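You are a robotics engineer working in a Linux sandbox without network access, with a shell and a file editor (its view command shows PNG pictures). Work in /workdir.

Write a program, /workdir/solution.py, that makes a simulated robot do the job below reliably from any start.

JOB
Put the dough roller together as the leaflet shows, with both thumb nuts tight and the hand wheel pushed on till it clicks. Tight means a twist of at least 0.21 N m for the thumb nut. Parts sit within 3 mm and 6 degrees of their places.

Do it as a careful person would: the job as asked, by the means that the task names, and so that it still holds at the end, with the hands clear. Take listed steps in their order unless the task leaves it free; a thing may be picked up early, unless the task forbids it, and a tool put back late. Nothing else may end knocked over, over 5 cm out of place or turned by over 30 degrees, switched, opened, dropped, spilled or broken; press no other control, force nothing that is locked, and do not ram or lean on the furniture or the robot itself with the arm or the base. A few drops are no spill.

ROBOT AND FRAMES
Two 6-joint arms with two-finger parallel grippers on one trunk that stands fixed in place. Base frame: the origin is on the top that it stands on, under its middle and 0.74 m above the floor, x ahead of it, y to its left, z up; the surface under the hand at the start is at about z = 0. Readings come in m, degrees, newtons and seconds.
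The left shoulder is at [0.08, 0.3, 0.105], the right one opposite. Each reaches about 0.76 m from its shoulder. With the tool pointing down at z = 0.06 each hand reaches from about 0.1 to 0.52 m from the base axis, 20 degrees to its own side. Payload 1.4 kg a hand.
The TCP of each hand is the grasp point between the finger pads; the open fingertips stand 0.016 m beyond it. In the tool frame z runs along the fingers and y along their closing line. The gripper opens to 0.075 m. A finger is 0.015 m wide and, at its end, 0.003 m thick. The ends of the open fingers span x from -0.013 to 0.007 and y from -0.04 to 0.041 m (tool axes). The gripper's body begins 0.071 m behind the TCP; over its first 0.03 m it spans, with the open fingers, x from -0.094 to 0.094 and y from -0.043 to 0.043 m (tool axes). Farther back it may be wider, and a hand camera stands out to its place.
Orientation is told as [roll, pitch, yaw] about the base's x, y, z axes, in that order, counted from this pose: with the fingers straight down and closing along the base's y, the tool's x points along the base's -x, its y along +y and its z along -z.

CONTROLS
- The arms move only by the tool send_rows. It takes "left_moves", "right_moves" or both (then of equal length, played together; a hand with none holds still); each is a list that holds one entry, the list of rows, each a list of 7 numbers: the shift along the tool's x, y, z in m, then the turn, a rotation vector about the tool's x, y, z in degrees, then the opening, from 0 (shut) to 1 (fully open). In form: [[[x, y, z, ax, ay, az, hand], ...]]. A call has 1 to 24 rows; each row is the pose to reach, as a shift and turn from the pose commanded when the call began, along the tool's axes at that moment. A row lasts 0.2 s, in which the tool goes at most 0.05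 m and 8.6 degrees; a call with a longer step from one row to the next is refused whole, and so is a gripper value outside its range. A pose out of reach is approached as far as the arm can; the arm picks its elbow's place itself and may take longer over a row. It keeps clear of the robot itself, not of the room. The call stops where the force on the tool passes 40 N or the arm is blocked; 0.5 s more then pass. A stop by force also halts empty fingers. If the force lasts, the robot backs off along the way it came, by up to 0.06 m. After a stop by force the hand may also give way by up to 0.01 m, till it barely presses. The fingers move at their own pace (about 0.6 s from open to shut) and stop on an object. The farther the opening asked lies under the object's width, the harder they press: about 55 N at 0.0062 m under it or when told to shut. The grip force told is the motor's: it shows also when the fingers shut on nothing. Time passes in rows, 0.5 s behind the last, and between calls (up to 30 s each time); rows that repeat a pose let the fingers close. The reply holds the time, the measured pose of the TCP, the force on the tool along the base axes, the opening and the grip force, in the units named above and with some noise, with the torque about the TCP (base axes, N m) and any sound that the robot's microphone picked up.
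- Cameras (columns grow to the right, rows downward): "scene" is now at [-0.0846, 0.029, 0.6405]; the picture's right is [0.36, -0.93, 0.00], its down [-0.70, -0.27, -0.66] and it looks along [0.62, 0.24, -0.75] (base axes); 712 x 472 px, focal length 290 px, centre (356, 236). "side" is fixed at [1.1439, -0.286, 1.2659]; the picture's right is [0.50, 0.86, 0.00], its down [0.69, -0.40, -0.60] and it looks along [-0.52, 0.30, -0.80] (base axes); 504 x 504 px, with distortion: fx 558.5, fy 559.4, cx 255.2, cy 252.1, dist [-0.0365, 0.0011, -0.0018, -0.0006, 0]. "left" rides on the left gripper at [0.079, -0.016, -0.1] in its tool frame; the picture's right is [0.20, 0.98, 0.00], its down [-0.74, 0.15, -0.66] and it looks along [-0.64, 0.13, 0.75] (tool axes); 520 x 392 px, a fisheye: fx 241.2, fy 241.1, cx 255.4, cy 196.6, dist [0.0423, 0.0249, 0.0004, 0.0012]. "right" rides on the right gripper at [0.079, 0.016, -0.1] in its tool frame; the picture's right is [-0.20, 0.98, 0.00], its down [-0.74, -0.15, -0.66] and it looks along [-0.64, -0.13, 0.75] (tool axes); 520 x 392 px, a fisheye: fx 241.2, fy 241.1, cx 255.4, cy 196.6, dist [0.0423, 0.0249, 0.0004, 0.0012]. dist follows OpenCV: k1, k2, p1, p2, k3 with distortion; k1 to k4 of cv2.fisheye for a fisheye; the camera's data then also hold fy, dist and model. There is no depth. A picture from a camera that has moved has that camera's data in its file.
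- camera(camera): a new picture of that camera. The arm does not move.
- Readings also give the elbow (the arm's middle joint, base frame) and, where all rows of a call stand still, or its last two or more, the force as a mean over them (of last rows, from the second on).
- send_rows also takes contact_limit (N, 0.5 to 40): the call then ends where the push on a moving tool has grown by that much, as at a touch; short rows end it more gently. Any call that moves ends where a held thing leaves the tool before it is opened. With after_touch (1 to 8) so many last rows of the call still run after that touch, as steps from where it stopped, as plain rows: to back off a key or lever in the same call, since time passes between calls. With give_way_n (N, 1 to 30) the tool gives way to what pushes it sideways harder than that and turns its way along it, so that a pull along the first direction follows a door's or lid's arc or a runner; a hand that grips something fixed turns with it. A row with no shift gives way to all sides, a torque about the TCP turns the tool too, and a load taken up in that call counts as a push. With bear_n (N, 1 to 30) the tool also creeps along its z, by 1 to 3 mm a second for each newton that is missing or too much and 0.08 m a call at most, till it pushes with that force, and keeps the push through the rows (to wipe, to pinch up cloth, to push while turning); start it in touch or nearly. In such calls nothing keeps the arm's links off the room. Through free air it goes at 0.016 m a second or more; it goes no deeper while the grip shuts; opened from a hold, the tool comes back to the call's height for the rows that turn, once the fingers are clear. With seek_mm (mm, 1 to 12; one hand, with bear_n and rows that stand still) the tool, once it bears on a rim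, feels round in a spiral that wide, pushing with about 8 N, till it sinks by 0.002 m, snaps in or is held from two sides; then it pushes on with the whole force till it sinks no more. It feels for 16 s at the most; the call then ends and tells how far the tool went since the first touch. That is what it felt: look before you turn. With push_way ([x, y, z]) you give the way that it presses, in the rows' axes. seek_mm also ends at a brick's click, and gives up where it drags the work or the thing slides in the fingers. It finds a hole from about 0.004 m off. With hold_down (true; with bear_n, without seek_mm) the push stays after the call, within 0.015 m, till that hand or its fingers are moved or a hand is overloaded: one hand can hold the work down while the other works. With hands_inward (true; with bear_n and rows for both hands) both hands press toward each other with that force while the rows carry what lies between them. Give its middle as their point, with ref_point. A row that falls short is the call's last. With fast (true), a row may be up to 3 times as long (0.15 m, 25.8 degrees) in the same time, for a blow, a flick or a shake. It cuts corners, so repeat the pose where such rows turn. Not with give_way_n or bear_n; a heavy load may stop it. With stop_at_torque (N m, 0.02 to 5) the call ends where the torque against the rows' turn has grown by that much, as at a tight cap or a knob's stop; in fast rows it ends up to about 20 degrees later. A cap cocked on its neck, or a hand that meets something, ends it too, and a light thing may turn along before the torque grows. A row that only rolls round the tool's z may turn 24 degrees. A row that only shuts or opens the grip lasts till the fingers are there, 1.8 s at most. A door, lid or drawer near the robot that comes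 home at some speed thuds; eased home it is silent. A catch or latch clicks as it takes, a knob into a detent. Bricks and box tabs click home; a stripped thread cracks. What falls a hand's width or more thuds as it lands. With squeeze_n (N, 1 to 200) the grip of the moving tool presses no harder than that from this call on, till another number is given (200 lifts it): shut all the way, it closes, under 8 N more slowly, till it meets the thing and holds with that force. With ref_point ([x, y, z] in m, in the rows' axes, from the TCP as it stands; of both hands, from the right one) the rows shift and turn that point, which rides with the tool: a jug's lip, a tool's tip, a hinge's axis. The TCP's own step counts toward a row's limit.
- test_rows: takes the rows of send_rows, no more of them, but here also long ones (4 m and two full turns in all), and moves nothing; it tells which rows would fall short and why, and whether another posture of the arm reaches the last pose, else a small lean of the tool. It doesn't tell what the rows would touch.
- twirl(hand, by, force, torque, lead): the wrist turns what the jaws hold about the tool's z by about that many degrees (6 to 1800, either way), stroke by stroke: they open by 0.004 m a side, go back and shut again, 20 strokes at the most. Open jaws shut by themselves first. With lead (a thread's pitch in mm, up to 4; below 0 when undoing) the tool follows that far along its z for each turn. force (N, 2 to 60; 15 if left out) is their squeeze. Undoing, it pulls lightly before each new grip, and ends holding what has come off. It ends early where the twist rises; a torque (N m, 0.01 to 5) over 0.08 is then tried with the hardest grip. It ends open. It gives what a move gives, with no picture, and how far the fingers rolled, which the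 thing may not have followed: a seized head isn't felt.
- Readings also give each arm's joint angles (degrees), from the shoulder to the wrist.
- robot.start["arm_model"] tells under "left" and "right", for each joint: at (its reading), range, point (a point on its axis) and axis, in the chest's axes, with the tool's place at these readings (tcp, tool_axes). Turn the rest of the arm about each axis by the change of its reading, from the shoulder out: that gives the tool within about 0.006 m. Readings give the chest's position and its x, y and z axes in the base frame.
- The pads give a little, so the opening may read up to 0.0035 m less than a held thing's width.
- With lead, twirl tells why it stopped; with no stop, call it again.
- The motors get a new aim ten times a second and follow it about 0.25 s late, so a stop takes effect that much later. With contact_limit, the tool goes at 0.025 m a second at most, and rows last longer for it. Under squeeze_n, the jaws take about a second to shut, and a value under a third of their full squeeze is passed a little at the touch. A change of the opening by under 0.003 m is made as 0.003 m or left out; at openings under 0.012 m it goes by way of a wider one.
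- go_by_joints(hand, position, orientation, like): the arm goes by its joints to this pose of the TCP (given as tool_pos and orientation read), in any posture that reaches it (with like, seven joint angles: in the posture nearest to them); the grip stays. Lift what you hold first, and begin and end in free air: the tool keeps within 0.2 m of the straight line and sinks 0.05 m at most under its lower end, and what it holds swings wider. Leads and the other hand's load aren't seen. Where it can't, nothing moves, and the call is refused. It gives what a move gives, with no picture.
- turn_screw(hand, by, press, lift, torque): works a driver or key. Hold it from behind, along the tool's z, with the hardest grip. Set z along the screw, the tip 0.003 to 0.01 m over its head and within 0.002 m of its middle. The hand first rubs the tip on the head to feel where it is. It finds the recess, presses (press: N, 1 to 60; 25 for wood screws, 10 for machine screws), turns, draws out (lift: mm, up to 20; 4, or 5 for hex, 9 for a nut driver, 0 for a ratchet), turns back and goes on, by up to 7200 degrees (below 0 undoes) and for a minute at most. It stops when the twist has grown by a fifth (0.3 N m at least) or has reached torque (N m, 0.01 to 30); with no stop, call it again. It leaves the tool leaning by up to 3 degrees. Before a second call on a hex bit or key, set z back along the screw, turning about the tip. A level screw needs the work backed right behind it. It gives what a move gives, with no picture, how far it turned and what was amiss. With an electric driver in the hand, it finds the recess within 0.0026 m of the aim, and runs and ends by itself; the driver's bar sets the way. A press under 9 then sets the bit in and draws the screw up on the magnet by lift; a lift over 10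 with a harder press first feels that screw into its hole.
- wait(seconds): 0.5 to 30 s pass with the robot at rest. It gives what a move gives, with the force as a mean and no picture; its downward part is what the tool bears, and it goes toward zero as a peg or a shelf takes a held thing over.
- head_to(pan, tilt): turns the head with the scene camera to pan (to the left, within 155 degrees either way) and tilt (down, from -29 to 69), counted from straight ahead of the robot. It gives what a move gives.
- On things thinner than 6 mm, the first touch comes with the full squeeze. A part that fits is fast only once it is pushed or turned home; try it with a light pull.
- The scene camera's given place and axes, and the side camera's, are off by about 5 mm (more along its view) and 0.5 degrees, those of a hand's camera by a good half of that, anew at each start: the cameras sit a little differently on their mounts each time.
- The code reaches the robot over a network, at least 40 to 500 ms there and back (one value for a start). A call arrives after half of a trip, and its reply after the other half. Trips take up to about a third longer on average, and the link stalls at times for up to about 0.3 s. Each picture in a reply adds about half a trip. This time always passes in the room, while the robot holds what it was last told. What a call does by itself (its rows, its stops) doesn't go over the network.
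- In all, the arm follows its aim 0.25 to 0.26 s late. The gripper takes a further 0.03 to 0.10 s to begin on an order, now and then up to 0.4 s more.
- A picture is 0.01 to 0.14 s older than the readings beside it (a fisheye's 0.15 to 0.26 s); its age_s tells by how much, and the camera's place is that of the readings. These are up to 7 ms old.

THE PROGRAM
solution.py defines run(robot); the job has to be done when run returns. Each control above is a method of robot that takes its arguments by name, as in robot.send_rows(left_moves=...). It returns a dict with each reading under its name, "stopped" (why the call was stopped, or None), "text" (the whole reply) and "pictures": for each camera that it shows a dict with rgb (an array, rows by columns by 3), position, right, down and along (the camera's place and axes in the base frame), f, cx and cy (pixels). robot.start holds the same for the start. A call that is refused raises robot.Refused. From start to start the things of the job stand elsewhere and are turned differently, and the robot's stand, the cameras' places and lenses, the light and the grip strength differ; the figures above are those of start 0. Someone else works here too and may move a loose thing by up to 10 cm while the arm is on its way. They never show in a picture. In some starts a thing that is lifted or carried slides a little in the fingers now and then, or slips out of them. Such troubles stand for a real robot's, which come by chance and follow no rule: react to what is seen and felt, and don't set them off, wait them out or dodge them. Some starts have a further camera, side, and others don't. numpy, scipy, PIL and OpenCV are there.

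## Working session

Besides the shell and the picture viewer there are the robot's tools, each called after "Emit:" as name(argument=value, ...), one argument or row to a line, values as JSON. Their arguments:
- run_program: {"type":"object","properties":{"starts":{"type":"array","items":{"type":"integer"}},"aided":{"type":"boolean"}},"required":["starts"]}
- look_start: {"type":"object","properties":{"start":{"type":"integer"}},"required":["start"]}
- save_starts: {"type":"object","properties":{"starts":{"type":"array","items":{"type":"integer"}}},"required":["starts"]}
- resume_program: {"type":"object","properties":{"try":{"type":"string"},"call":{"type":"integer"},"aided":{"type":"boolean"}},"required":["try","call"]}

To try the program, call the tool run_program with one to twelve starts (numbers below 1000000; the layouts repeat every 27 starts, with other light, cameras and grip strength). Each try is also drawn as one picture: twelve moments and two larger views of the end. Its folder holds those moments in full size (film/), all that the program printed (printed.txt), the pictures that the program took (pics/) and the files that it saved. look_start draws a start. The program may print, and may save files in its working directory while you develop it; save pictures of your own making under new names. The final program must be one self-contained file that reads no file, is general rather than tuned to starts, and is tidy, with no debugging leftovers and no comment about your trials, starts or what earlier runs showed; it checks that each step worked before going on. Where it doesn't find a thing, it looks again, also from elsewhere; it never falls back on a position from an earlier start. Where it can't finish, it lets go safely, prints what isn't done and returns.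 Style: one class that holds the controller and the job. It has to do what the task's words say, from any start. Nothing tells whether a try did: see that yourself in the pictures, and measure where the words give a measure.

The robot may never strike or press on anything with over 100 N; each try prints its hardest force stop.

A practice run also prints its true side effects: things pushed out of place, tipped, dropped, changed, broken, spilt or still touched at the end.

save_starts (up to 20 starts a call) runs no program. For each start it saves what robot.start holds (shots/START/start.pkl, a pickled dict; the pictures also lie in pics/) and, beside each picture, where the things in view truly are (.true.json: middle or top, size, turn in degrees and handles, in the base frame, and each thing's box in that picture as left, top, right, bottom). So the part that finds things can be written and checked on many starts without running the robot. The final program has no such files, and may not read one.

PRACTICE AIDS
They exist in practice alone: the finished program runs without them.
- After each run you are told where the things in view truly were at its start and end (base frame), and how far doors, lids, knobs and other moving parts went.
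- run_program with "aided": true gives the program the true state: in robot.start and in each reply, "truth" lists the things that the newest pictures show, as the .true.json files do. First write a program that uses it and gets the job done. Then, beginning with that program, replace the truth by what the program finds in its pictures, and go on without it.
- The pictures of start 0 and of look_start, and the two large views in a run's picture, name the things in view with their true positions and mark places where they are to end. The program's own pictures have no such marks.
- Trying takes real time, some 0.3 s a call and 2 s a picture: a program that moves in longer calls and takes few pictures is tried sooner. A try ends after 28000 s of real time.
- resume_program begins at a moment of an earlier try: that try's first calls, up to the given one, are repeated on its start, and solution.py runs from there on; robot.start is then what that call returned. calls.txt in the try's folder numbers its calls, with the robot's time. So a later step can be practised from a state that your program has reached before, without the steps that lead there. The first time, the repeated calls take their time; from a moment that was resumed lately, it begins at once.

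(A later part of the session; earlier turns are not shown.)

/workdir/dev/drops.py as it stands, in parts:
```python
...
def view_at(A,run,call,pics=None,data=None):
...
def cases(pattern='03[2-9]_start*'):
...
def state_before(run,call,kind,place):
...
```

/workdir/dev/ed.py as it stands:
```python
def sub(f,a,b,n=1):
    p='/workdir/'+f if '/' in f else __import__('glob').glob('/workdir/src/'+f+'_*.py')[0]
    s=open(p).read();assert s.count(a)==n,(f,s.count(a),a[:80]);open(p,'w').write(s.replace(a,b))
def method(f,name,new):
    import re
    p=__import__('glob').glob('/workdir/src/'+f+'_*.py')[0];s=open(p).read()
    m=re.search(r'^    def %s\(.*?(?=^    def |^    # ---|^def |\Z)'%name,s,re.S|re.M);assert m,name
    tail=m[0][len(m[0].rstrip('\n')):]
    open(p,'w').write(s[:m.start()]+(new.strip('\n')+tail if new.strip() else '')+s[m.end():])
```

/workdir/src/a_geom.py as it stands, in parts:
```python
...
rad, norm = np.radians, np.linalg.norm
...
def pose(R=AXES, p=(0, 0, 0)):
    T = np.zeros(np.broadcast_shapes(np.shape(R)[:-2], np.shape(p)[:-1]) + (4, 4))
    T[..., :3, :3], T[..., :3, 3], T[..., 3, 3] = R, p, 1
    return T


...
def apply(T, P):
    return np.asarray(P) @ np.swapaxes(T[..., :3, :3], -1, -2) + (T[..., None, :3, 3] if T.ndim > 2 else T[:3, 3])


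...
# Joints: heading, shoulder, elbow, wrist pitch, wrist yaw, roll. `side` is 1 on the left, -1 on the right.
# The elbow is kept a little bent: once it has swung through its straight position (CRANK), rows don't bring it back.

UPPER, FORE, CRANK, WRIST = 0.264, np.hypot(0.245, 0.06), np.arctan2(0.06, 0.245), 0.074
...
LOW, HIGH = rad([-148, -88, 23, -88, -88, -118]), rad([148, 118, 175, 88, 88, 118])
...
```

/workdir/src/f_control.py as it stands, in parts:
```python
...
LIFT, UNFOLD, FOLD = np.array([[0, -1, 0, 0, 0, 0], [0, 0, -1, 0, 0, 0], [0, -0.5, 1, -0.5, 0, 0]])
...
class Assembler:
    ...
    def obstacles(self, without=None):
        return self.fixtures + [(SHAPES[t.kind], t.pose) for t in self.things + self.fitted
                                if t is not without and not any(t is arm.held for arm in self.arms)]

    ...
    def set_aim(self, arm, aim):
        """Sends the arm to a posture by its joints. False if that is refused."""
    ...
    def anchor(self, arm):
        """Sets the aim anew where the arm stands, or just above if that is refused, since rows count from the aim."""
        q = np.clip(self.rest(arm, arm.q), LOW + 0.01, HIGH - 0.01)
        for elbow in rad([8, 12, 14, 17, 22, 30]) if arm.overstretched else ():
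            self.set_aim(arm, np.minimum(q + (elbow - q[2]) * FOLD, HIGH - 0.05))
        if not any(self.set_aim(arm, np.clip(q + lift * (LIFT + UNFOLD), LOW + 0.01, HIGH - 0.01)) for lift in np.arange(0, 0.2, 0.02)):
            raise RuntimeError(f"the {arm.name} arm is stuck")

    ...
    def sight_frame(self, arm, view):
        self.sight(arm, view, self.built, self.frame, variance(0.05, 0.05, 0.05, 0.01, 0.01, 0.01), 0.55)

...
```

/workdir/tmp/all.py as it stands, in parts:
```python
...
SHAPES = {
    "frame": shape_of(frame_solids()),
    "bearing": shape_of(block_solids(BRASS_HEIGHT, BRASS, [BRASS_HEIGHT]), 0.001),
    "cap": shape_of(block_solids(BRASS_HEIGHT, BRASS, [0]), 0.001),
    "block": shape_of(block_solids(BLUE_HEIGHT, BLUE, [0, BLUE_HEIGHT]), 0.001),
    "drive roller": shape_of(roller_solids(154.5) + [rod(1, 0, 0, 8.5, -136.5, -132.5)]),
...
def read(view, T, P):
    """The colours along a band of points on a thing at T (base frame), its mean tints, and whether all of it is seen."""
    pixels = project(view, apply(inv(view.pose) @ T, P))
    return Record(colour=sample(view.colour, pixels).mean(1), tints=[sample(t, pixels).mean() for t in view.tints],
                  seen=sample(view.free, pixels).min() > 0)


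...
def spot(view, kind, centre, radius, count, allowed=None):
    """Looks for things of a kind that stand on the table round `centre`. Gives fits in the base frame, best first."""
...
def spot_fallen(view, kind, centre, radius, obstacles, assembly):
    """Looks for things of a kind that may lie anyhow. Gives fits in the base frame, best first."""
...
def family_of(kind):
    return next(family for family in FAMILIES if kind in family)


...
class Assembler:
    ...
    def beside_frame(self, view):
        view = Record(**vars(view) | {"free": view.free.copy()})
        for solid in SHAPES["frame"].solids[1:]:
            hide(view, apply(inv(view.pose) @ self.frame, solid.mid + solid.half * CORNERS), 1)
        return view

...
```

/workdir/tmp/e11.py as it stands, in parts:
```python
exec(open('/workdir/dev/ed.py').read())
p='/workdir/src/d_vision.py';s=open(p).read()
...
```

```bash
cd /workdir && cat > tmp/e1.py <<'EOF'
exec(open('dev/ed.py').read())
sub('f','''        for elbow in rad([8, 12, 14, 17, 22, 30]) if arm.overstretched else ():
            self.set_aim(arm, np.minimum(q + (elbow - q[2]) * FOLD, HIGH - 0.05))
''','''        for elbow, lift in rad([(8, 8), (14, 8), (14, 4), (14, 0), (30, 0)]) if arm.overstretched else ():
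            self.set_aim(arm, np.minimum(q + (elbow - q[2]) * FOLD + lift * LIFT, HIGH - 0.05))
''')
sub('f','''since rows count from the aim."""''','''since rows count from the aim.

        An elbow that has passed its straight position comes back as the stretched arm swings down."""''')
sub('a','''# The elbow is kept a little bent: once it has swung through its straight position (CRANK), rows don't bring it back.''','''# The elbow is kept a little bent, lest it swing through its straight position (CRANK).''')
EOF
python3 tmp/e1.py; cat tmp/u15.py; cat dev/fake.py; cat dev/drops.py
```

```text
exec(open('dev/fake.py').read())
def load(st):
    A=Assembler(Record(start=reading(PARK)));f=sorted(glob.glob(sorted(glob.glob(f'runs/02[789]_start{st}')+glob.glob(f'runs/030_start{st}'))[-1]+'/s0*bearing.pkl'))[0]
    n,S,_=pickle.load(open(f,'rb'));A.frame=S['frame'];A.fixtures=[(SHAPES[s],T) for s,T in S['fixtures']];A.things=S['things']
    for t in A.things: t.pose=planar(*t.pose[:2,3],yaw_of(t.pose))@RESTS[t.kind];t.sure=True;t.home=None;t.fallen=False
    for a in A.arms:a.mount=np.diag([1,a.side,1,1])@MOUNT@np.diag([a.side,1,1,1])
    A.search=lambda *a:None
    on=[T[:2, 3] for shape, T in A.obstacles() if shape is not SHAPES["tin"]] + [arm_base(side)[:2] for side in (1, -1)];A.places=PLACES[Delaunay(on).find_simplex(PLACES[:, :2]) >= 0]
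    return A
def desc(p):
    z=p.grasp[:3,2];sk=np.degrees(norm(gap(p.grasp,p.tool)[3:]));y=apply(p.grasp,TIP)[1]*1e3
    return ('k%d'%sk if sk>1 else '')+('y%d'%round(y) if abs(y)>5 else '')
def go(A,arm,T):
    goal=A.posture(arm,T);path=A.route(arm,goal);q=np.vstack([np.linspace(a,b,30) for a,b in zip([arm.q]+path,path)]);r=A.room(arm,q,arm.opening);arm.q=goal
    return '[ROUTE %.0f]'%(r.min()*1e3) if r.min()<min(.008,r[0]-.004,r[-1]-.004) else '*'*(len(path)==5)
def step(A,kind,seat):
    txt=kind[:3]+':'
    for k in range(6):
        things=A.loose(kind)
        if not things: txt+='?';A.fitted.append(Record(kind=kind,pose=A.frame@seat));break
        p=A.choose(kind,seat);A.untidy=False;arm=p.arm;how=HANDLING[kind];txt+="" if p.thing.kind==kind and p.thing.pose[2,2]>0 else "{%s}"%p.thing.kind
        if kind not in STANDS and p.reach<(-2.5 if kind in ("plate","bridge") else -4.5):
            m,arm2,gp,a,b=max(A.shoves(p.thing),key=lambda w:w[0],default=[-np.inf]*5)
            if m>p.reach-1: p.thing.pose=p.thing.pose@b@inv(a);txt+='W'*(gp>.02);txt+='S%s%.1f(%d,%d)>'%(arm2.name[0],m,*p.thing.pose[:2,3]*1e3);continue
        txt+=p.arm.name[0].upper()+'%.1f'%-p.merit+('T' if p.thing.pose[2,2]<.8 else '')
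        if not np.isfinite(p.merit): txt+='!!!(reach%.1f)'%p.reach
        else:
            txt+=desc(p)+('(r%.1f)'%p.reach if p.reach<-2 else '');arm.opening=p.gape
            txt+=go(A,arm,shift(HOVER*Z)@p.thing.pose@p.tool);arm.held=p.thing;p.thing.grip=inv(p.grasp);arm.opening=0
            txt+=go(A,arm,A.tool_at(arm,p.goal,how.above) if p.last else shift(.03*Z)@p.goal@p.grasp);arm.held=None
        if not p.last and np.isfinite(p.merit): p.thing.pose=p.goal;txt+='>';continue
        if kind in STANDS: A.fixtures.append((SHAPES[STANDS[kind]],p.thing.pose))
        A.forget(p.thing);p.thing.pose=A.frame@seat;A.fitted.append(p.thing);break
    return txt
if __name__=='__main__':
  for st in map(int,sys.argv[1:]):
    A=load(st);t0=time.time();out=[step(A,kind,seat) for kind,seats in STEPS for seat in seats]
    print(st,'%.0fs'%(time.time()-t0),' '.join(out),flush=True)
exec(open('/workdir/dev/lib.py').read())
def reading(qs):
    d={'stopped':None}
    for (n,side),q in zip((('left',1),('right',-1)),qs):
        T=forward(side,q)[0];d[n+'_tool_pos']=T[:3,3];d[n+'_orientation']=Rotation.from_matrix(T[:3,:3]@DOWN).as_euler('xyz',degrees=True);d[n+'_width']=.075
    return d
PARK=[rad([135,10,75,70,0,0]),rad([-60,-10,85,70,0,0])]
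def world(st):
    A=Assembler(Record(start=reading(PARK)));ps=[picture(f) for f in scenes(st)[-3:]]
    f=A.find_frame(ps[0]);vs=[A.scene_view(p) for p in ps];l=A.find_leaflet(vs[0])
    for v in (vs[1],vs[0],vs[2]): A.survey(v)
    return A,vs,f,l
def campose(p): return pose(rot(rotvec(np.array([p['right'],p['down'],p['along']]).T)),p['position'])
def replay010():
    d=pickle.load(open('/workdir/shots/0/start.pkl','rb'));A=Assembler(Record(start=d));A.find_frame(d['pictures']['scene'])
    for arm in A.arms:
        arm.told=inv(forward(arm.side,arm.q)[0])@campose(d['pictures'][arm.name]);arm.mount=find_mount(view_of(d['pictures'][arm.name]),arm.side,.075)[0]
    return A
def shot(A,path,width):
    p=picture(path);arm=A.arms['right' in path];arm.q=inverse(arm.side,campose(p)@inv(arm.told));arm.width=width
    A.robot=Record(camera=lambda camera:{'pictures':{camera:p}});return arm,A.look(arm)
def state(f):
    A=Assembler(Record(start=reading(PARK)));n,d,extra=pickle.load(open(glob.glob(f)[0],'rb'))
    d["fixtures"] = [(SHAPES[s] if isinstance(s, str) else s, T) for s, T in d["fixtures"]];vars(A).update(d);[vars(t).setdefault("fallen",False) for t in A.things+A.fitted];return A,extra
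def shots_of(run):
    "call number -> picture path"
    calls=[int(l.split()[0]) for l in open(f'/workdir/runs/{run}/calls.txt') if 'camera' in l and l.split()[0].isdigit()]
    pics=sorted((f[:-4] for f in glob.glob(f'/workdir/runs/{run}/pics/*.png') if '/000_' not in f),key=lambda f:int(f.split('/')[-1].split('_')[0]))
    assert len(calls)==len(pics),(len(calls),len(pics))
    return dict(zip(calls,pics))
exec(open('/workdir/dev/fake.py').read())
import re
def view_at(A,run,call,pics=None,data=None):
    pics=pics or shots_of(run);data=data or pickle.load(open(f'/workdir/runs/{run}/data.pkl','rb'))
    p=picture(pics[call])
    for arm in A.arms:
        rows=[d for d in data if d[0]<=call and d[1]==arm.side]
        if rows: arm.q=rows[-1][5]
        arm.width=.075;arm.held=None
    if 'scene' in pics[call]: return None,A.scene_view(p)
    arm=A.arms['right' in pics[call]]
    return arm,A.hand_view(arm,p)
def cases(pattern='03[2-9]_start*'):
    "run, call of the loss, kind, place, calls of the hunt's pictures"
    out=[]
    for f in sorted(glob.glob(f'/workdir/runs/{pattern}/log.txt')):
        run=f.split('/')[-2];L=open(f).read().splitlines()
        for i,l in enumerate(L):
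            m=re.match(r'\s*(\d+)\s+LOST (.*) w 0.0 at \[(.*)\]',l)
            if m:
                j=next((j for j in range(i,min(i+60,len(L))) if ' HUNT ' in L[j]),None)
                if j is None: continue
                k=next(k for k in range(j+1,len(L)) if re.search('chose|search|END|=====|confirm|dev stop',L[k]))
                a,b=int(L[j].split()[0]),int(L[k].split()[0])
                out.append((run,int(m[1]),m[2],np.array(m[3].split(),float)/1e3,[c for c in shots_of(run) if a<c<=b][:3]))
    return out
def state_before(run,call,kind,place):
    fs=[f for f in sorted(glob.glob(f'/workdir/runs/{run}/s[0-9]*.pkl')) if int(f.split('/')[-1][1:5])<=call]
    A,_=state(fs[-1]);held=[a.held for a in A.arms if a.held]
    t=held[0] if held else min((t for t in A.things if t.kind in family_of(kind)),key=lambda t:norm(t.pose[:2,3]-place[:2]))
    A.lose(t);t.pose=pose(t.pose[:3,:3],place)
    for a in A.arms: a.held=None
    for f in A.fitted: A.built=joined(A.built,SHAPES[f.kind],(inv(A.frame)@f.pose)[:3,3])
    return A,t
```

```bash
cd /workdir && cat src/d_vision.py
```

```text
# ---------------------------------------------------------------- pictures

def ramp(value, zero, one):
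    return np.clip((value - zero) / (one - zero), 0, 1)


def view_of(picture):
    """A picture made ready for fitting: its lens, its colours, and where it is usable."""
    rgb = picture["rgb"].astype(np.float32)
    axes = np.array([picture["right"], picture["down"], picture["along"]], float).T
    view = Record(pose=pose(rot(rotvec(axes)), picture["position"]), fisheye=picture.get("model") == "fisheye",
                  focal=np.array([picture["f"], picture.get("fy", picture["f"])]),
                  centre=np.array([picture["cx"], picture["cy"]]), dist=picture.get("dist"), rgb=picture["rgb"],
                  sees=lambda P: P[:, 2] > 0.02)
    view.colour = cv2.GaussianBlur(rgb @ np.float32([[1 / 3, 1.2, 0.5], [1 / 3, -1.2, 0.5], [1 / 3, 0, -1]]), (0, 0), 0.6)
    view.free = np.zeros(rgb.shape[:2], np.uint8)
    view.free[2:-2, 2:-2] = 1
    if view.fisheye:
        view.free[norm(np.indices(rgb.shape[:2]).T - view.centre[::-1], axis=-1).T > 285] = 0
    view.whole = view.free.copy()
    return view


def tints_of(view, halo=None):
    """For each tint, how much each pixel looks like it rather than like the wooden table.

    Brass is yellow or shines; with a halo, a shine counts only within so many pixels round something yellow."""
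    rgb, usable = view.rgb.astype(np.float32), view.free > 0
    r, g, b = np.moveaxis(np.log(cv2.GaussianBlur(rgb, (0, 0), 0.8) + 25), -1, 0)
    light, red, yellow = (r + g + b) / 3, 1.6 * (r - g), 1.2 * ((r + g) / 2 - b)
    grey = usable & (np.abs(red) < 0.22) & (np.abs(yellow) < 0.25) & (light > 4.0)
    if grey.sum() > 500:
        red, yellow = red - np.percentile(red[grey], 20), yellow - np.percentile(yellow[grey], 15)
    wood = np.float32(usable & (light > 4.3) & (red > 0.15) & (red < 0.75) & (yellow > 0.17) & (yellow < 1.6 * red) & (yellow > 0.8 * red))
    wide = [cv2.GaussianBlur(cv2.resize(wood * a, None, fx=0.25, fy=0.25, interpolation=cv2.INTER_AREA), (0, 0), 5)
            + 0.01 * np.median(a[wood > 0] if wood.any() else a) for a in (light, red, yellow, 1 + 0 * light)]
    table = [cv2.resize(a / wide[3], rgb.shape[1::-1]) for a in wide[:3]]
    light, hue = light - table[0], (red + yellow) / np.maximum(table[1] + table[2], 0.3)
    tints = np.zeros((6,) + rgb.shape[:2], np.float32)
    tints[WHITE] = ramp(hue, 0.65, 0.35) * ramp(yellow, -0.25, -0.15) * ramp(light, -0.2, 0.1)
    tints[RED] = ramp(red - table[1], 0.1, 0.35) * ramp(red - yellow, 0.05, 0.2)
    tints[BLUE] = ramp(yellow, -0.05, -0.2)
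    tints[BLACK] = ramp(hue + 0.5 * np.minimum(light + 0.2, 0), 0.7, 0.4) * ramp(yellow, -0.25, -0.1) * ramp(light, 0.15, -0.15)
    gold, shine = ramp(yellow - table[2], 0.12, 0.3), ramp(light, 0.08, 0.22) * ramp(hue + light, 0.55, 0.8)
    if halo:
        near = cv2.dilate(cv2.erode(gold * ramp(yellow - red, -0.05, 0.1), np.ones((2, 2))), np.ones((halo, halo)))
        gold, shine = gold * near, shine * near
    tints[BRASS] = np.maximum(gold, shine) * ramp(hue, 0.15, 0.35) * ramp(red - yellow, 0.3, 0.15)
    return tints


def project(view, P):
    """Pixels of points in the camera's frame."""
    if not view.fisheye:
        return P[..., :2] / np.maximum(P[..., 2:], 1e-3) * view.focal + view.centre
    off = np.hypot(P[..., 0], P[..., 1]) + 1e-12
    angle = np.minimum(np.arctan2(off, P[..., 2]), 1.4)
    bent = angle * np.polyval([*view.dist[::-1], 1], angle * angle)
    return P[..., :2] * (bent / off)[..., None] * view.focal + view.centre


def sample(image, pixels):
    flat = pixels.astype(np.float32).reshape(1, -1, 2)
    parts = [cv2.remap(image, flat[:, k:k + 30000], None, cv2.INTER_LINEAR) for k in range(0, flat.shape[1], 30000)]
    return np.hstack(parts).reshape(pixels.shape[:-1] + image.shape[2:])


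def read(view, T, P):
    """The colours along a band of points on a thing at T (base frame), its mean tints, and whether all of it is seen."""
    pixels = project(view, apply(inv(view.pose) @ T, P))
    return Record(colour=sample(view.colour, pixels).mean(1), tints=[sample(t, pixels).mean() for t in view.tints],
                  seen=sample(view.free, pixels).min() > 0)


def finger_lines(side, width):
    return (FINGERS + np.array([[Y], [-Y]]) * width / 2) * [1, side, 1]


def hide(view, P, border=2):
    """Marks the picture as unusable within the hull of these points (camera frame)."""
    hull = cv2.convexHull(np.int32(np.clip(project(view, P), -5000, 5000).round()))
    cv2.fillPoly(view.free, [hull], 0)
    cv2.polylines(view.free, [hull], True, 0, 2 * border)


def hide_hand(view, side, width, mount):
    share = np.linspace(0, 1, 5)[:, None, None]
    body = np.array([[8, -62, -68], [8, 0, -68], [8, 62, -68], [8, 62, -110], [8, -62, -110]]) / 1e3
    roots = [line[0] + np.array([[6, 0, 0], [-90, 0, 0], [6, -line[0, 1] * 1e3, 0], [-90, -line[0, 1] * 1e3, 0]]) / 1e3
             for line in finger_lines(side, width)]
    for corners in (*finger_lines(side, width), body, *roots):
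        hide(view, apply(inv(mount), (corners * share + np.roll(corners, 1, 0) * (1 - share)).reshape(-1, 3)))


def hide_balls(view, balls):
    """Marks the picture as unusable behind these balls (base frame)."""
    P = apply(inv(view.pose), balls[:, :3])
    for pixel, depth, radius in zip(project(view, P), P[:, 2], balls[:, 3]):
        if depth > 0.1 and norm(pixel) < 3000:
            cv2.circle(view.free, tuple(map(int, pixel)), int(1.15 * view.focal[0] * radius / depth + 4), 0, -1)


def past_fingers(P, eye, width):
    """Which points (tool frame) the hand's camera sees beside or before the fingers."""
    seen = P[:, 2] > -0.06
    for axis, level in ((0, 0.007), (1, width / 2), (1, -width / 2)):
        share = (level - eye[axis]) / (P[:, axis] - eye[axis] + 1e-12)
        x, y, z = (eye + share[:, None] * (P - eye)).T * 1e3
        thick = np.interp(-z, [-15, 12, 50], [3, 8, 24])
        inside = (z < 16) & (x < 7.5) & (x > np.interp(-z, [-16, 2, 33, 68], [-6, -22, -48, -82]))
        inside &= (np.abs(y) > 500 * width - 0.8) & (np.abs(y) < 500 * width + thick + 1)
        seen &= ~(inside & (share > 0) & (share < 1.004))
    return seen


def finger_edges(side, width):
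    """Points on the fingers' outlines: place, tangent and weight, as edges_in gives them."""
    P, tangent = [], []
    for line, (k, count) in product(finger_lines(side, width), ((0, 5), (1, 20), (2, 10), (4, 14), (5, 10))):
        P.append(line[k] + np.linspace(0.1, 0.9, count)[:, None] * (line[k + 1] - line[k]))
        tangent.append(np.tile(0.002 * unit(line[k + 1] - line[k]), (count, 1)))
    return np.vstack(P), np.vstack(tangent), np.ones(sum(map(len, P)))


def find_mount(view, side, width):
    """Where the hand's camera sits in the tool frame, from the fingers that it sees."""
    nominal = inv(np.diag([1, side, 1, 1]) @ MOUNT @ np.diag([side, 1, 1, 1]))
    edges = P, tangent, _ = finger_edges(side, width)
    pixels = project(view, apply(nominal, P))
    normals = unit(project(view, apply(nominal, P + 0.01 * tangent)) - pixels)[:, ::-1] * [1, -1]
    middles = pixels.reshape(2, -1, 2).mean(1).repeat(len(P) // 2, 0)
    normals *= np.sign(((pixels - middles) * normals).sum(1))[:, None]
    shifts = np.array(list(product(np.arange(-0.012, 0.0121, 0.0015), repeat=3)))
    pixels = project(view, apply(nominal, P + shifts[:, None]))
    light = np.log(cv2.GaussianBlur(view.colour[..., 0], (0, 0), 1.0) + 15)
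    contrast = np.clip(sample(light, pixels + 2 * normals) - sample(light, pixels - 2 * normals), -0.3, 0.3).mean(1)
    found = align(view, edges, nominal @ shift(shifts[contrast.argmax()]), nominal, variance(3, 3, 3, 0.2, 0.2, 0.2), (3, 2, 2, 1.5))
    return inv(found.pose)


def edges_in(view, shape, T, others=()):
    """The visible edge points of a shape at pose T; `others` are (shape, pose) that may hide them. Camera frame."""
    index, P, _ = seen_edges(shape, inv(T)[:3, 3])
    rays = apply(T, P)
    keep = np.flatnonzero((sample(view.free, project(view, rays)) > 0) & view.sees(rays)) if len(P) else index
    for other, where in others:
        back = inv(where)
        keep = keep[ray_hits(other, back[:3, 3], rays[keep] @ back[:3, :3].T).min(1) > 0.997]
    return P[keep], (shape.tangent * shape.step)[index[keep]], shape.weight[index[keep]]


def match(view, pixels, normals, reach):
    """The offset along each normal to the likeliest edge in the picture, and how clear that edge is."""
    step = 0.5 if reach < 4 else 1.0
    across = np.arange(-reach - 1.5 * step - 0.5, reach + 1.5 * step + 0.51, step)
    along = np.multiply.outer([-1.0, 0, 1], normals[:, ::-1] * [1, -1]).swapaxes(0, 1)
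    strip = sample(view.colour, pixels[:, None, None] + across[:, None, None] * normals[:, None, None] + along[:, None]).mean(2)
    k = round(1 / step)
    slope = norm(strip[:, k:] - strip[:, :-k], axis=-1) / (strip[..., 0].mean(1, keepdims=True) + 25)
    across = (across[k:] + across[:-k]) / 2
    peak = (slope[:, 1:-1] >= slope[:, 2:]) & (slope[:, 1:-1] > slope[:, :-2])
    best = (peak * np.sqrt(np.minimum(slope[:, 1:-1], 0.2)) * np.exp(-(across[1:-1] / reach) ** 2)).argmax(1) + 1
    rows = np.arange(len(best))
    a, b, c = (slope[rows, best + k] for k in (-1, 0, 1))
    offset = across[best] + step * np.clip(0.5 * (a - c) / (a - 2 * b + c - 1e-9), -0.5, 0.5)
    return offset, ramp(b, 0.015, 0.075) * peak[rows, best - 1] * (sample(view.free, pixels + offset[:, None] * normals) > 0)


def align(view, edges, T, prior, spread, reaches, slack=0.0):
    """Moves pose T till the edge points lie on the picture's edges. `spread` is the prior's covariance.

    A seventh unknown lets the outline swell by a fraction of a pixel, as blur makes it do."""
    P, tangent, weight = edges
    if len(P) < 8:
        return Record(pose=T, quality=0.0, support=0.0, information=np.zeros((6, 6)))
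    stiffness = np.eye(7) / 0.2 ** 2
    stiffness[:6, :6] = np.linalg.inv(spread)
    for reach in reaches:
        Q = apply(T, P)
        pixels = project(view, Q)
        run = (project(view, Q + 0.01 * tangent @ T[:3, :3].T) - pixels) * 100
        normals = unit(run)[:, ::-1] * [1, -1]
        loose = np.hypot(1, slack * view.focal[0] / norm(Q, axis=1, keepdims=True))
        offset, clear = match(view, pixels, normals * loose, reach)
        share = weight * np.minimum(1, norm(run, axis=1) / 2)
        slope = np.stack([((project(view, Q + 1e-5 * e) - pixels) * normals).sum(1) * 1e5 for e in T[:3, :3].T], 1) / loose
        swell = (slope * (P - P.mean(0))).sum(1)
        J = np.column_stack([slope, np.cross(P, slope), unit(swell) * np.sqrt(len(P))])
        back, d = np.r_[gap(np.eye(4), inv(T) @ prior), 0], np.zeros(7)
        for scale in (0.6, 0.6, 0.25, 0.25, 0.25):
            trust = share * clear / (1 + ((offset - J @ d) / max(0.5, reach * scale)) ** 2) ** 2
            H = (J.T * trust) @ J
            d = np.linalg.solve(H + stiffness, J.T @ (trust * offset) + stiffness @ back)
        T = T @ twist(d[:6])
    support = (share * clear * (np.abs(offset - J @ d) < 0.8)).sum()
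    return Record(pose=T, quality=support / share.sum(), support=support,
                  information=H[:6, :6] - np.outer(H[6, :6], H[6, :6]) / (H[6, 6] + stiffness[6, 6]))


def fit(view, shape, T, spread, others=(), prior=None, wide=False):
    prior = T if prior is None else prior
    for reaches in [(14, 10, 7)] * wide + [(4, 3, 3), (2, 2, 1.5)]:
        found = align(view, edges_in(view, shape, T, others), T, prior, spread, reaches, shape.slack)
        T = found.pose
    return found


def showing_through(view, shape, T, assembly):
    """How well those edges of the assembly (its shape and pose) show that a thing at T (camera frame) would hide."""
    where = inv(view.pose) @ assembly[1]
    edges, core = edges_in(view, assembly[0], where), Record(**vars(shape) | {"half": shape.half - 0.0025})
    hidden = ray_hits(core, inv(T)[:3, 3], apply(where, edges[0]) @ T[:3, :3]).min(1) < 0.98
    found = align(view, [rows[hidden] for rows in edges], where, where, variance(0.2, 0.2, 0.2, 0.05, 0.05, 0.05), [1.5])
    return found.quality * ramp(found.support, 0, 15)


def agreement(view, shape, poses, depth, shades=False):
    """For each pose (camera frame), how well the shape's tints end at its outline, or at least their shades change."""
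    eyes = inv(poses)[:, :3, 3] - shape.centre
    _, first, group = np.unique(np.round(np.column_stack([4 * unit(eyes), 2 * np.log2(norm(eyes, axis=1))])),
                                axis=0, return_index=True, return_inverse=True)
    marks = np.float32([outline(shape, eye + shape.centre) for eye in eyes[first]])[group]
    pixels = np.array([project(view, apply(np.float32(poses), marks[..., :3] + way * depth * marks[..., 3:6])) for way in (-1, 1)])
    row, column = (np.int32(np.clip(pixels[..., 1 - k] + 0.5, 0, view.free.shape[k] - 1)) for k in (0, 1))
    (inner, outer), usable = view.tints[marks[..., 6].astype(int), row, column], view.free[row, column].all(0)
    if shades:
        outer = outer * ramp(np.ptp(np.log(view.colour[row, column, 0] + 25), axis=0), 0.15, 0.04)
    return ((inner - outer) * usable).sum(1) / np.maximum(usable.sum(1), 0.6 * usable.shape[1])


def climb(view, shape, poses, spread, rounds=5, count=300, shades=False):
    """A random search round these poses (camera frame), narrowing as it goes. Gives the best and its score."""
    random, root = np.random.default_rng(0), np.linalg.cholesky(spread + 1e-14 * np.eye(6))
    pixel = norm(apply(poses[0], shape.centre)) / view.focal[0]
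    reach = np.sqrt(np.diag(spread)[:3].max() + np.diag(spread)[3:].max() * shape.extent.max() ** 2 / 2)
    for k in range(rounds):
        steps = random.normal(size=(count, 6)) @ root.T * 0.55 ** k
        poses = np.concatenate([poses, poses[np.arange(count) % len(poses)] @ pose(rot(steps[:, 3:]), steps[:, :3])])
        score = agreement(view, shape, poses, float(np.clip(reach * 0.55 ** k / 2, 1.5 * pixel, 0.008)), shades)
        poses = poses[np.argsort(-score)[:8]]
    return poses[0], score.max()


def seek(view, shape, expected, spread, others=()):
    """Fits a shape that is about where it is expected, from the more starting points the worse it fits.

    An unlikely pose loses some of its quality."""
    random, root, best = np.random.default_rng(0), np.linalg.cholesky(spread), Record(quality=-1)
    for k in range(11):
        if k == 1:
            start = climb(view, shape, expected[None], 4 * spread)[0]
        else:
            start = expected if k < 3 else best.pose @ twist(1.5 * root @ random.normal(size=6))
        found = fit(view, shape, start, spread, others, expected, wide=k > 1)
        d = gap(np.eye(4), inv(expected) @ found.pose)
        found.quality -= 0.2 - 8 / (40 + d @ np.linalg.solve(spread, d))
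        best = max(best, found, key=lambda f: f.quality)
        if best.quality > shape.good_fit - 0.015 * k:
            break
    return best


def variance(*sigma):
    """A pose's covariance from its spread: three lengths in mm, three angles in degrees."""
    return np.diag(np.r_[np.array(sigma[:3]) / 1e3, rad(sigma[3:])] ** 2)


def leeway(shape):
    """How far off the pose of a fallen thing may be."""
    about = adjoint(shift(shape.centre))
    return about @ variance(4, 4, 4, *np.minimum(0.3 / shape.extent[[1, 0, 1]], 12)) @ about.T


def tinted(view, P, tint, hidden=0):
    """How much the picture has a tint at these points (base frame)."""
    pixels = project(view, apply(inv(view.pose), P))
    return np.where(sample(view.free, pixels) > 0, sample(view.tints[tint], pixels), hidden)


def spot(view, kind, centre, radius, count, allowed=None):
    """Looks for things of a kind that stand on the table round `centre`. Gives fits in the base frame, best first."""
    shape, rest, eye = SHAPES[kind], RESTS[kind], inv(view.pose)
    size = norm(shape.extent[:2])
    step = float(np.clip(size / 6, 0.005, 0.012))
    grid = np.array(list(product(np.arange(-radius, radius + step, step), repeat=2))) + centre[:2]
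    grid = np.column_stack([grid, 0 * grid[:, 0] + apply(rest, shape.main.mid)[2]])
    grid = grid[(tinted(view, grid, shape.main.tint, size > 0.15) > 0.3) | (kind in ("leaflet", "frame"))]
    grid = grid[allowed(grid)] if allowed and len(grid) else grid
    if not len(grid):
        return []
    period = PERIODS.get(kind, 2 * np.pi)
    yaws = np.arange(-period / 2, period / 2, min(1.6 * step / size, 0.5))
    pick = np.random.default_rng(0).permutation(len(grid) * len(yaws))[:30000]
    spots = np.column_stack([grid[pick // len(yaws), :2], yaws[pick % len(yaws)]])
    poses = eye @ planar(*spots.T) @ rest
    score = np.concatenate([agreement(view, shape, poses[k:k + 3000], min(0.8 * step, 0.008)) for k in range(0, len(poses), 3000)])
    turn = np.degrees(yaws[1] - yaws[0]) if len(yaws) > 1 else 0.1
    level = np.kron(np.eye(2), rest[:3, :3].T)
    found = []
    while len(found) < count and score.max() > 0.15:
        close = norm(spots[:, :2] - spots[score.argmax(), :2], axis=1) < max(0.03, 0.35 * size)
        tries, left = [], np.where(close, score, -1)
        while len(tries) < 3 and left.max() > 0.65 * score.max():
            best = left.argmax()
            T, colour = climb(view, shape, poses[best:best + 1], level @ variance(*[step * 1e3] * 2, 1.5, 0, 0, turn) @ level.T, 4, 150)
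            tries.append(fit(view, shape, T, level @ variance(5, 5, 2, 0.5, 0.5, 8) @ level.T))
            tries[-1].colour = colour
            left[np.abs(wrap(spots[:, 2] - spots[best, 2], period)) < 0.6] = -1
        found.append(max(tries, key=lambda f: f.quality + 2 * f.colour))
        found[-1].pose = view.pose @ found[-1].pose
        score[close] = -1
    return sorted(found, key=lambda f: -f.quality - f.colour)


def relief(P, obstacles):
    """How high the obstacles stand at these places on the table."""
    heights = np.zeros(len(P))
    for z in np.arange(0.003, 0.17, 0.003):
        heights[room_for(P[:, None] + z * Z, 0.0, obstacles, 0.002) < 0.001] = z
    return heights


def tumbled(view, kind, centre, radius, obstacles, count=150000):
    """Random poses in which a thing rests on the table or on the obstacles where the picture has its tint, and how steadily."""
    shape, random, steps = SHAPES[kind], np.random.default_rng(0), np.arange(-radius, radius, 0.004)
    grid = np.array(list(product(steps + centre[0], steps + centre[1], [0])))
    ground = np.float32(relief(grid, obstacles)).reshape(len(steps), -1)
    heights = np.linspace(ground, cv2.dilate(ground, np.ones([int(shape.extent.max() / 0.002)] * 2)), 5) + 0.012
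    likely = tinted(view, grid + heights.reshape(5, -1, 1) * Z, shape.main.tint).max(0) > 0.3
    weight = (likely + 1e-9) / (1 + (2 * norm((grid - centre)[:, :2], axis=1) / radius) ** 2) ** 2
    lean = random.normal(size=(count, 3)) * np.minimum(0.02 / shape.extent[[1, 0, 2]], 0.5) * random.integers(2, size=(count, 3))
    R = rot(np.outer(random.uniform(0, 2 * np.pi, count), Z)) @ rot(lean) @ random.choice(LIES[kind][:, :3, :3], count)
    places, P = random.choice(grid, count, p=weight / weight.sum()), shape.P[::len(shape.P) // 40] - shape.centre
    P, within = np.float32([P, np.clip(P, 0.004 - shape.extent, shape.extent - 0.004)])[:, None] @ np.float32(R).swapaxes(1, 2)
    sunk = sample(ground, (within + (places - grid[0])[:, None])[..., 1::-1] / 0.004) - P[..., 2]
    propped = np.min([np.where(P @ way > 0, sunk, -1).max(1) for way in turned(Z, range(0, 360, 60))[:, :3, 0]], 0)
    return pose(R, places + np.outer(sunk.max(1), Z) - R @ shape.centre), ramp(sunk.max(1) - propped, 0.02, 0.003)


def spot_fallen(view, kind, centre, radius, obstacles, assembly):
    """Looks for things of a kind that may lie anyhow. Gives fits in the base frame, best first."""
    view = Record(**vars(view) | {"tints": tints_of(view, 21)})
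    shape, eye, shades, found = SHAPES[kind], inv(view.pose), kind not in BLOCKS, []
    poses, steady = tumbled(view, kind, centre, radius, obstacles)
    inside = tinted(view, apply(poses, shape.main.mid + 0.7 * shape.main.half * CORNERS), shape.main.tint, 0.5).mean(1)
    few = np.argsort(-inside - 0.25 * steady)[:30000]
    poses, flat = eye @ poses[few], np.abs(poses[few, 2, :3]) > 0.999
    score = np.concatenate([agreement(view, shape, part, 0.004, shades) for part in np.split(poses, 10)]) * (0.7 + 0.3 * steady[few])
    middles, screens = apply(poses, shape.centre[None])[:, 0], [(other, eye @ T) for other, T in obstacles]
    spread = leeway(shape)

    def fitted(T, way=fit):
        """A fit, which counts for less if little of it is seen, if it sticks in something, or if it hides nothing."""
        found = way(view, shape, T, spread, screens)
        found.colour = agreement(view, shape, found.pose[None], 0.002, shades)[0]
        if found.quality > 0.55:
            P = apply(view.pose @ found.pose, shape.P[::3])
            share = len(edges_in(view, shape, found.pose, screens)[0]) / len(seen_edges(shape, inv(found.pose)[:3, 3])[0])
            found.quality *= (ramp(share, -0.4, 0.7) * ramp(min(room_for(P, 0.0, obstacles), P[:, 2].min() / 2), -0.02, -0.003)
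                              * ramp(showing_through(view, shape, found.pose, assembly), 1.5, 0.3))
        found.merit = found.quality + found.colour / 2
        return found

    while len(found) < 6 and score.max() > 0.2:
        close = norm(np.cross(middles, unit(middles[score.argmax()])), axis=1) < 0.03
        tries, left = [], np.where(close & (score > 0.55 * score.max()), score, 0)
        for group in [*flat.T] * 2 + [True] * 7:
            best = np.argmax(left * group)
            if left[best]:
                tries += [fitted(poses[best]), fitted(climb(view, shape, poses[[best]], spread, 4, 150, shades)[0])]
                alike = (np.abs((poses[:, :3, :3] * poses[best, :3, :3]).sum(1)) > 1 - 2 * spread[5, 5]).all(1)
                left[alike & (norm(middles - middles[best], axis=1) < 0.012)] = 0
        T = max(tries, key=lambda f: f.merit).pose
        found.append(max(fitted(T), fitted(T, seek), fitted(T @ FLIPS[kind]), key=lambda f: f.merit))
        found[-1].pose = view.pose @ found[-1].pose
        score[close] = -1
    return sorted(found, key=lambda f: -f.merit)


def spot_tins(view, xs, ys):
    """Looks for tins by their edges alone, since they mirror the table's colour. Gives poses in the base frame."""
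    shape, eye = SHAPES["tin"], view.pose[:3, 3]
    x, y = np.array(list(product(xs, ys))).T
    poses = inv(view.pose) @ planar(x, y, np.arctan2(y - eye[1], x - eye[0]))
    _, P, out = seen_edges(shape, inv(poses)[:, :3, 3].mean(0))
    inner, outer = (project(view, apply(poses, P + way * 0.005 * out)) for way in (-1, 1))
    a, b = sample(view.colour, inner), sample(view.colour, outer)
    contrast = np.minimum(norm(a - b, axis=-1) / (a[..., 0] + b[..., 0] + 50), 0.1)
    score, found = (contrast * sample(view.free, inner) * sample(view.free, outer)).mean(1), []
    for _ in range(3):
        close = np.hypot(x - x[score.argmax()], y - y[score.argmax()]) < 0.1
        fits = [fit(view, shape, T, variance(10, 10, 2, 0.3, 0.3, 0.1)) for T in poses[np.argsort(-score * close)[:4]]]
        found.append(max(fits, key=lambda f: f.quality * f.support))
        score[close] = 0
    return [view.pose @ f.pose for f in found if f.quality > 0.42 and f.support > 70]
```

```bash
cd /workdir && grep -n "" runs/038_start111/log.txt | awk -F: '{split($2,a," "); if (a[1]>=228) print}' | cut -c1-190 | head -50; cat > tmp/b1.py <<'EOF'
exec(open('dev/drops.py').read())
np.set_printoptions(precision=2,suppress=True,linewidth=200)
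for run,call,kind,place,pics in cases(sys.argv[1]):
    A,t=state_before(run,call,kind,place)
    print(run,call,kind,place*1e3,pics)
    for c in pics+[int(x) for x in sys.argv[2:]]:
        arm,view=view_at(A,run,c)
        if arm: A.sight_frame(arm,view)
        fam=family_of(kind);centre=place*[1,1,0]
        for f in spot(A.beside_frame(view), fam[0], centre, .25, len(fam) * 2 + 2, A.open_table): print(c,' stand',f.pose[:3,3]*1e3,'q %.2f c %.2f n %d'%(f.quality,f.colour,f.support))
        for f in spot_fallen(view, fam[0], centre, .25, A.obstacles(), (A.built, A.frame)): print(c,' fall',apply(f.pose,SHAPES[fam[0]].centre)*1e3,f.pose[2,:3],'q %.2f c %.2f n %d'%(f.quality,f.colour,f.support))
    print([(t.kind,(t.pose[:2,3]*1e3).round()) for t in A.things])
EOF
python3 tmp/b1.py 038_start111 265
```

```text
266: 228     trim True [ 2.68  0.01  3.34 -0.29 -0.22  0.33] -> [ 1.67 -0.06  3.21 -0.5   0.4  -0.21]
267: 230   picked True F [ 0. -1. -1.] w 25.1
268: 230   put_in
269: 230       route left 2 to [ 3.  0. 91. 66.  2. -3.]
270: 231           STOPPED send_rows stopped in row 5 (left hand): the held thing left the tool; the commanded pose is now the measured one
271: 233           LOST cap w 0.0 at [456.68  -3.39 166.42]
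272: 234   HUNT cap [464.69  -7.02 143.31]
273: 234       route left 1 to [-29.  40.  40.  64. -15. -77.]
274: 236     sight left built q 0.72 n 795 [-0.    0.01  0.   -0.   -0.   -0.  ] err [ 0.36  0.53 -1.02 -1.47 -0.53  1.11] [-6.93 -4.2 ] [-0.88 -1.02  0.82 -0.31 -0.06  0.09]
275: 236     known wheel(489,-128) plate(391,-34) plate(438,-311) nut(253,-206) nut(233,24) bridg(325,693) cap(238,-117) beari(467,-94)
276: 236   chose merit -3.3 reach 0.0 in 0.0 s
277: 236   pick left cap at [ 238.34 -117.      0.05] yaw 21 merit -3.31 z [ 0.26  0.   -0.97] up [0.   0.04 1.  ] stop None
278: 236       route left 1 to [-67.  45.  52.  86.  16. -89.]
279: 238       sight left cap q 0.86 n 160 [ 8.34  6.7   0.22 -0.58 -0.61  2.39] err [ 0.36  0.59 -1.07 -1.47 -0.55  1.11] [-7.21 -4.18] [ 0.63 -0.2   0.44 -0.02  0.05  0.02]
280: 238     confirm True cap True [ 246.68 -110.3     0.27] up [0.01 0.03 1.  ]
281: 239     trim False [ 0.54 -0.71  1.85 -0.08  0.    0.09] -> [ 0.54 -0.71  1.85 -0.08  0.    0.09]
282: 242     trim True [ 0.98  1.13 -2.01  0.44  0.01  0.03] -> [-0.38  0.82 -3.03  0.45  0.24  0.15]
283: 244   picked True F [-1.  4. -3.] w 24.9
284: 244   put_in
285: 244       route left 3 to [ 4. 11. 75. 80.  1. -3.]
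286: 247     held q 0.85 n 166 [ 1.59  0.27 -1.06  0.99  0.1   0.64]
287: 247     sight left built q 0.82 n 981 [-0. -0. -0. -0.  0. -0.] err [ 0.36  0.58 -1.1  -1.44 -0.55  1.1 ] [-7.17 -4.29] [-0.27 -0.62 -1.59 -0.   -0.01 -0.09]
288: 249     held q 0.85 n 165 [ 0.23 -0.26 -0.46  0.7  -0.18  0.09]
289: 249     sight left built q 0.81 n 924 [ 0. -0.  0.  0.  0. -0.] err [ 0.37  0.59 -1.12 -1.44 -0.56  1.1 ] [-7.23 -4.24] [-0.4   0.15 -1.47  0.11  0.   -0.21]
290: 250     trim True [-0.38 -0.16 -3.46  0.74  0.75  0.22] -> [ 0.38  0.02  1.06  0.92 -0.44 -0.09]
291: 251     held q 0.76 n 148 [ 0.62 -0.03 -0.61 -0.04  0.45 -0.31]
292: 251     sight left built q 0.79 n 882 [ 0. -0.  0. -0.  0.  0.] err [ 0.36  0.59 -1.12 -1.44 -0.56  1.1 ] [-7.23 -4.23] [-0.18  0.22 -1.23  0.11 -0.04 -0.11]
293: 253     trim True [ 1.26  0.08  0.94  0.99 -0.84 -0.3 ] -> [ 0.76  0.07  1.    0.96 -0.64 -0.3 ]
294: 254     held q 0.81 n 157 [-0.35  0.1   0.19 -0.18 -0.34 -0.02]
295: 254     sight left built q 0.81 n 1016 [-0.  0. -0. -0. -0.  0.] err [ 0.36  0.59 -1.12 -1.44 -0.56  1.1 ] [-7.23 -4.23] [-0.28  0.16 -1.37  0.12 -0.01 -0.12]
296: 254     trim False [ 0.34 -0.01  0.92  0.78 -0.34 -0.38] -> [ 0.34 -0.01  0.92  0.78 -0.34 -0.38]
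297: 254     let_down from [-1.02 -0.03 25.87 -0.72 -0.74  0.38]
298: 256       held q 0.79 n 132 [ 0.29  0.04 -0.49 -0.25 -0.17 -0.27]
299: 256       sight left built q 0.81 n 1072 [-0. -0.  0.  0.  0. -0.] err [ 0.37  0.59 -1.12 -1.44 -0.56  1.1 ] [-7.25 -4.24] [-0.33  0.39 -1.24  0.12 -0.05 -0.14]
300: 256     let_down True at [-0.59  0.04  9.32 -0.7   2.47  0.71] F [-2.  0. -3.] w 24.9
301: 256     let_go
302: 260   put True
303: 261       sight left built q 0.80 n 990 [-0. -0. -0. -0. -0.  0.] err [ 0.36  0.58 -1.11 -1.44 -0.56  1.1 ] [-7.17 -4.23] [-0.69 -0.02 -1.78  0.07 -0.02 -0.08]
304: 261     inspect cap q [0.81 0.83 0.5  0.52 0.52] n 128 [-0.31  0.42  0.3   0.33  0.02  0.05]
305: 261   check True
306: 261 ===== cap [   0.  -116.   117.3] clock 629.4 real 1330
307: 261     look_at cap [ 473.8  -112.86   21.51]
308: 261         route left 1 to [100.  20.  62.  80.   0.   0.]
309: 262         route right 2 to [ 38.  24.  86.  44.  -1. -81.]
310: 265       sight right built q 0.70 n 361 [ 0.16  0.07  0.05  0.01 -0.01 -0.  ] err [ 0.55 -0.06  0.46  0.35 -1.53 -3.2 ] [ 5.62 -1.71] [-0.22 -1.29  0.94  0.16  0.01 -0.16]
311: 265       sight right cap q 0.93 n 45 [ 10.41 -21.32  -9.68  19.01   7.77   3.97] err [ 0.59 -0.04  0.41  0.41 -1.62 -3.19] [ 5.52 -1.46] [-0.36 -1.4   0.89  0.14  0.04 -0.15]
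312: 265     confirm True cap True [ 484.21 -134.18   11.83] up [-0.08  0.99  0.08]
313: 265   chose merit -inf reach -inf in 3.2 s
314: 265   shove [ 484.21 -134.18]
315: 265   pulled FalseTraceback (most recent call last):
  File "/workdir/tmp/b1.py", line 4, in <module>
    A,t=state_before(run,call,kind,place)
        ~~~~~~~~~~~~^^^^^^^^^^^^^^^^^^^^^
  File "<string>", line 29, in state_before
  File "<string>", line 23, in state
  File "/workdir/tmp/all.py", line 973, in __init__
    self.take(robot.start)
    ~~~~~~~~~^^^^^^^^^^^^^
  File "/workdir/tmp/all.py", line 984, in take
    arm.overstretched = rad(reply[arm.name + "_joint angles"][3]) < CRANK
                            ~~~~~^^^^^^^^^^^^^^^^^^^^^^^^^^^^
KeyError: 'left_joint angles'
```

```bash
cd /workdir && grep -n "stand\|cradle" src/c_models.py; ls runs/038_start111/o02[3-9]*; python3 dev/mont.py tmp/m.jpg 2 0.75 0 runs/038_start111/o0236.jpg runs/038_start111/o0265.jpg
```

```text
68:    "cradle": shape_of([box(-45, 45, -110, 110, -34, -28)] + [box(-45, 45, s * 110, s * 122, -34, -4) for s in (-1, 1)], 0.05),
69:    "stand": shape_of([box(-38, 38, -24, 24, -52, -46), box(-30, 30, -13, 13, -46, -26)], 0.05),
76:# How each thing stands at the start, above its place on the table.
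runs/038_start111/o0236.jpg
runs/038_start111/o0238.jpg
runs/038_start111/o0247.jpg
runs/038_start111/o0249.jpg
runs/038_start111/o0251.jpg
runs/038_start111/o0254.jpg
runs/038_start111/o0256.jpg
runs/038_start111/o0261.jpg
runs/038_start111/o0265.jpg
```

View /workdir/tmp/m.jpg

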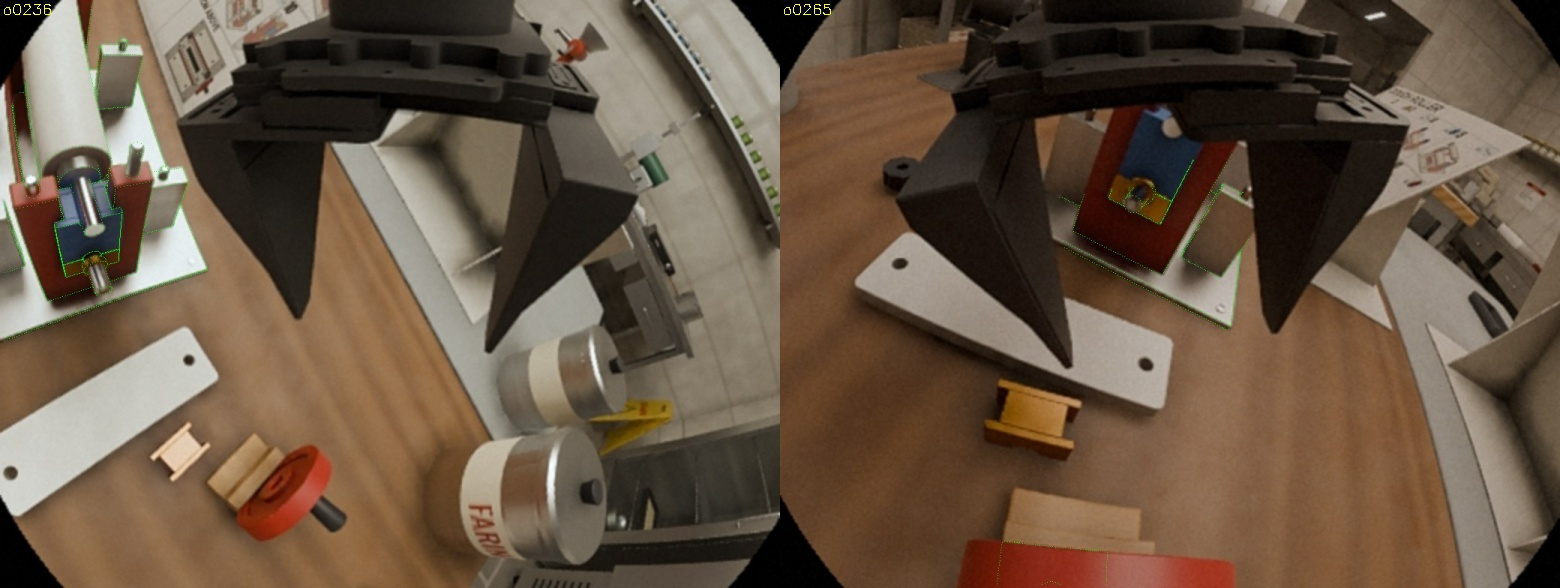

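```bash
cd /workdir && sed -i "s/d\[n+'_width'\]=.075/d[n+'_width']=.075;d[n+'_joint angles']=[0,0,0,90,0,0,0]/" dev/fake.py && python3 tmp/b1.py 038_start111 265
```

```text
038_start111 233 cap [456.68  -3.39 166.42] [236]
236  stand [438.83 -69.41   1.21] q 0.84 c 0.96 n 85
236  stand [ 472.16 -105.64   -4.75] q 0.38 c 0.40 n 38
236  stand [ 523.17 -119.22    0.61] q 0.32 c 0.42 n 31
236  stand [ 469.83 -133.73    2.05] q 0.32 c 0.40 n 33
236  stand [ 467.55 -109.71    0.71] q 0.33 c 0.31 n 33
236  fall [ 470.76 -103.22   14.32] [0.08 0.98 0.19] q 0.81 c 0.50 n 86
236  fall [493.97 -96.3   16.67] [-0.93 -0.25 -0.26] q 0.57 c 0.61 n 52
236  fall [416.61  50.6  100.2 ] [ 0.66 -0.62 -0.43] q 0.49 c 0.39 n 63
265  stand [439.72 -70.18   1.56] q 0.86 c 0.75 n 136
265  stand [526.64 161.52   0.23] q 0.24 c 0.39 n 10
265  stand [528.2  135.66   3.07] q 0.20 c 0.29 n 10
265  stand [ 466.63 -112.87   -0.35] q 0.25 c 0.18 n 38
265  fall [439.75 -70.19  11.64] [ 0.01 -0.   -1.  ] q 0.98 c 0.87 n 163
265  fall [418.4   51.59  76.69] [0.01 0.51 0.86] q 0.67 c 0.58 n 49
[('wheel', array([ 489., -129.])), ('plate', array([391., -35.])), ('plate', array([ 438., -311.])), ('nut', array([ 253., -207.])), ('nut', array([234.,  24.])), ('bridge', array([325., 693.])), ('cap', array([ 238., -117.]))]
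```

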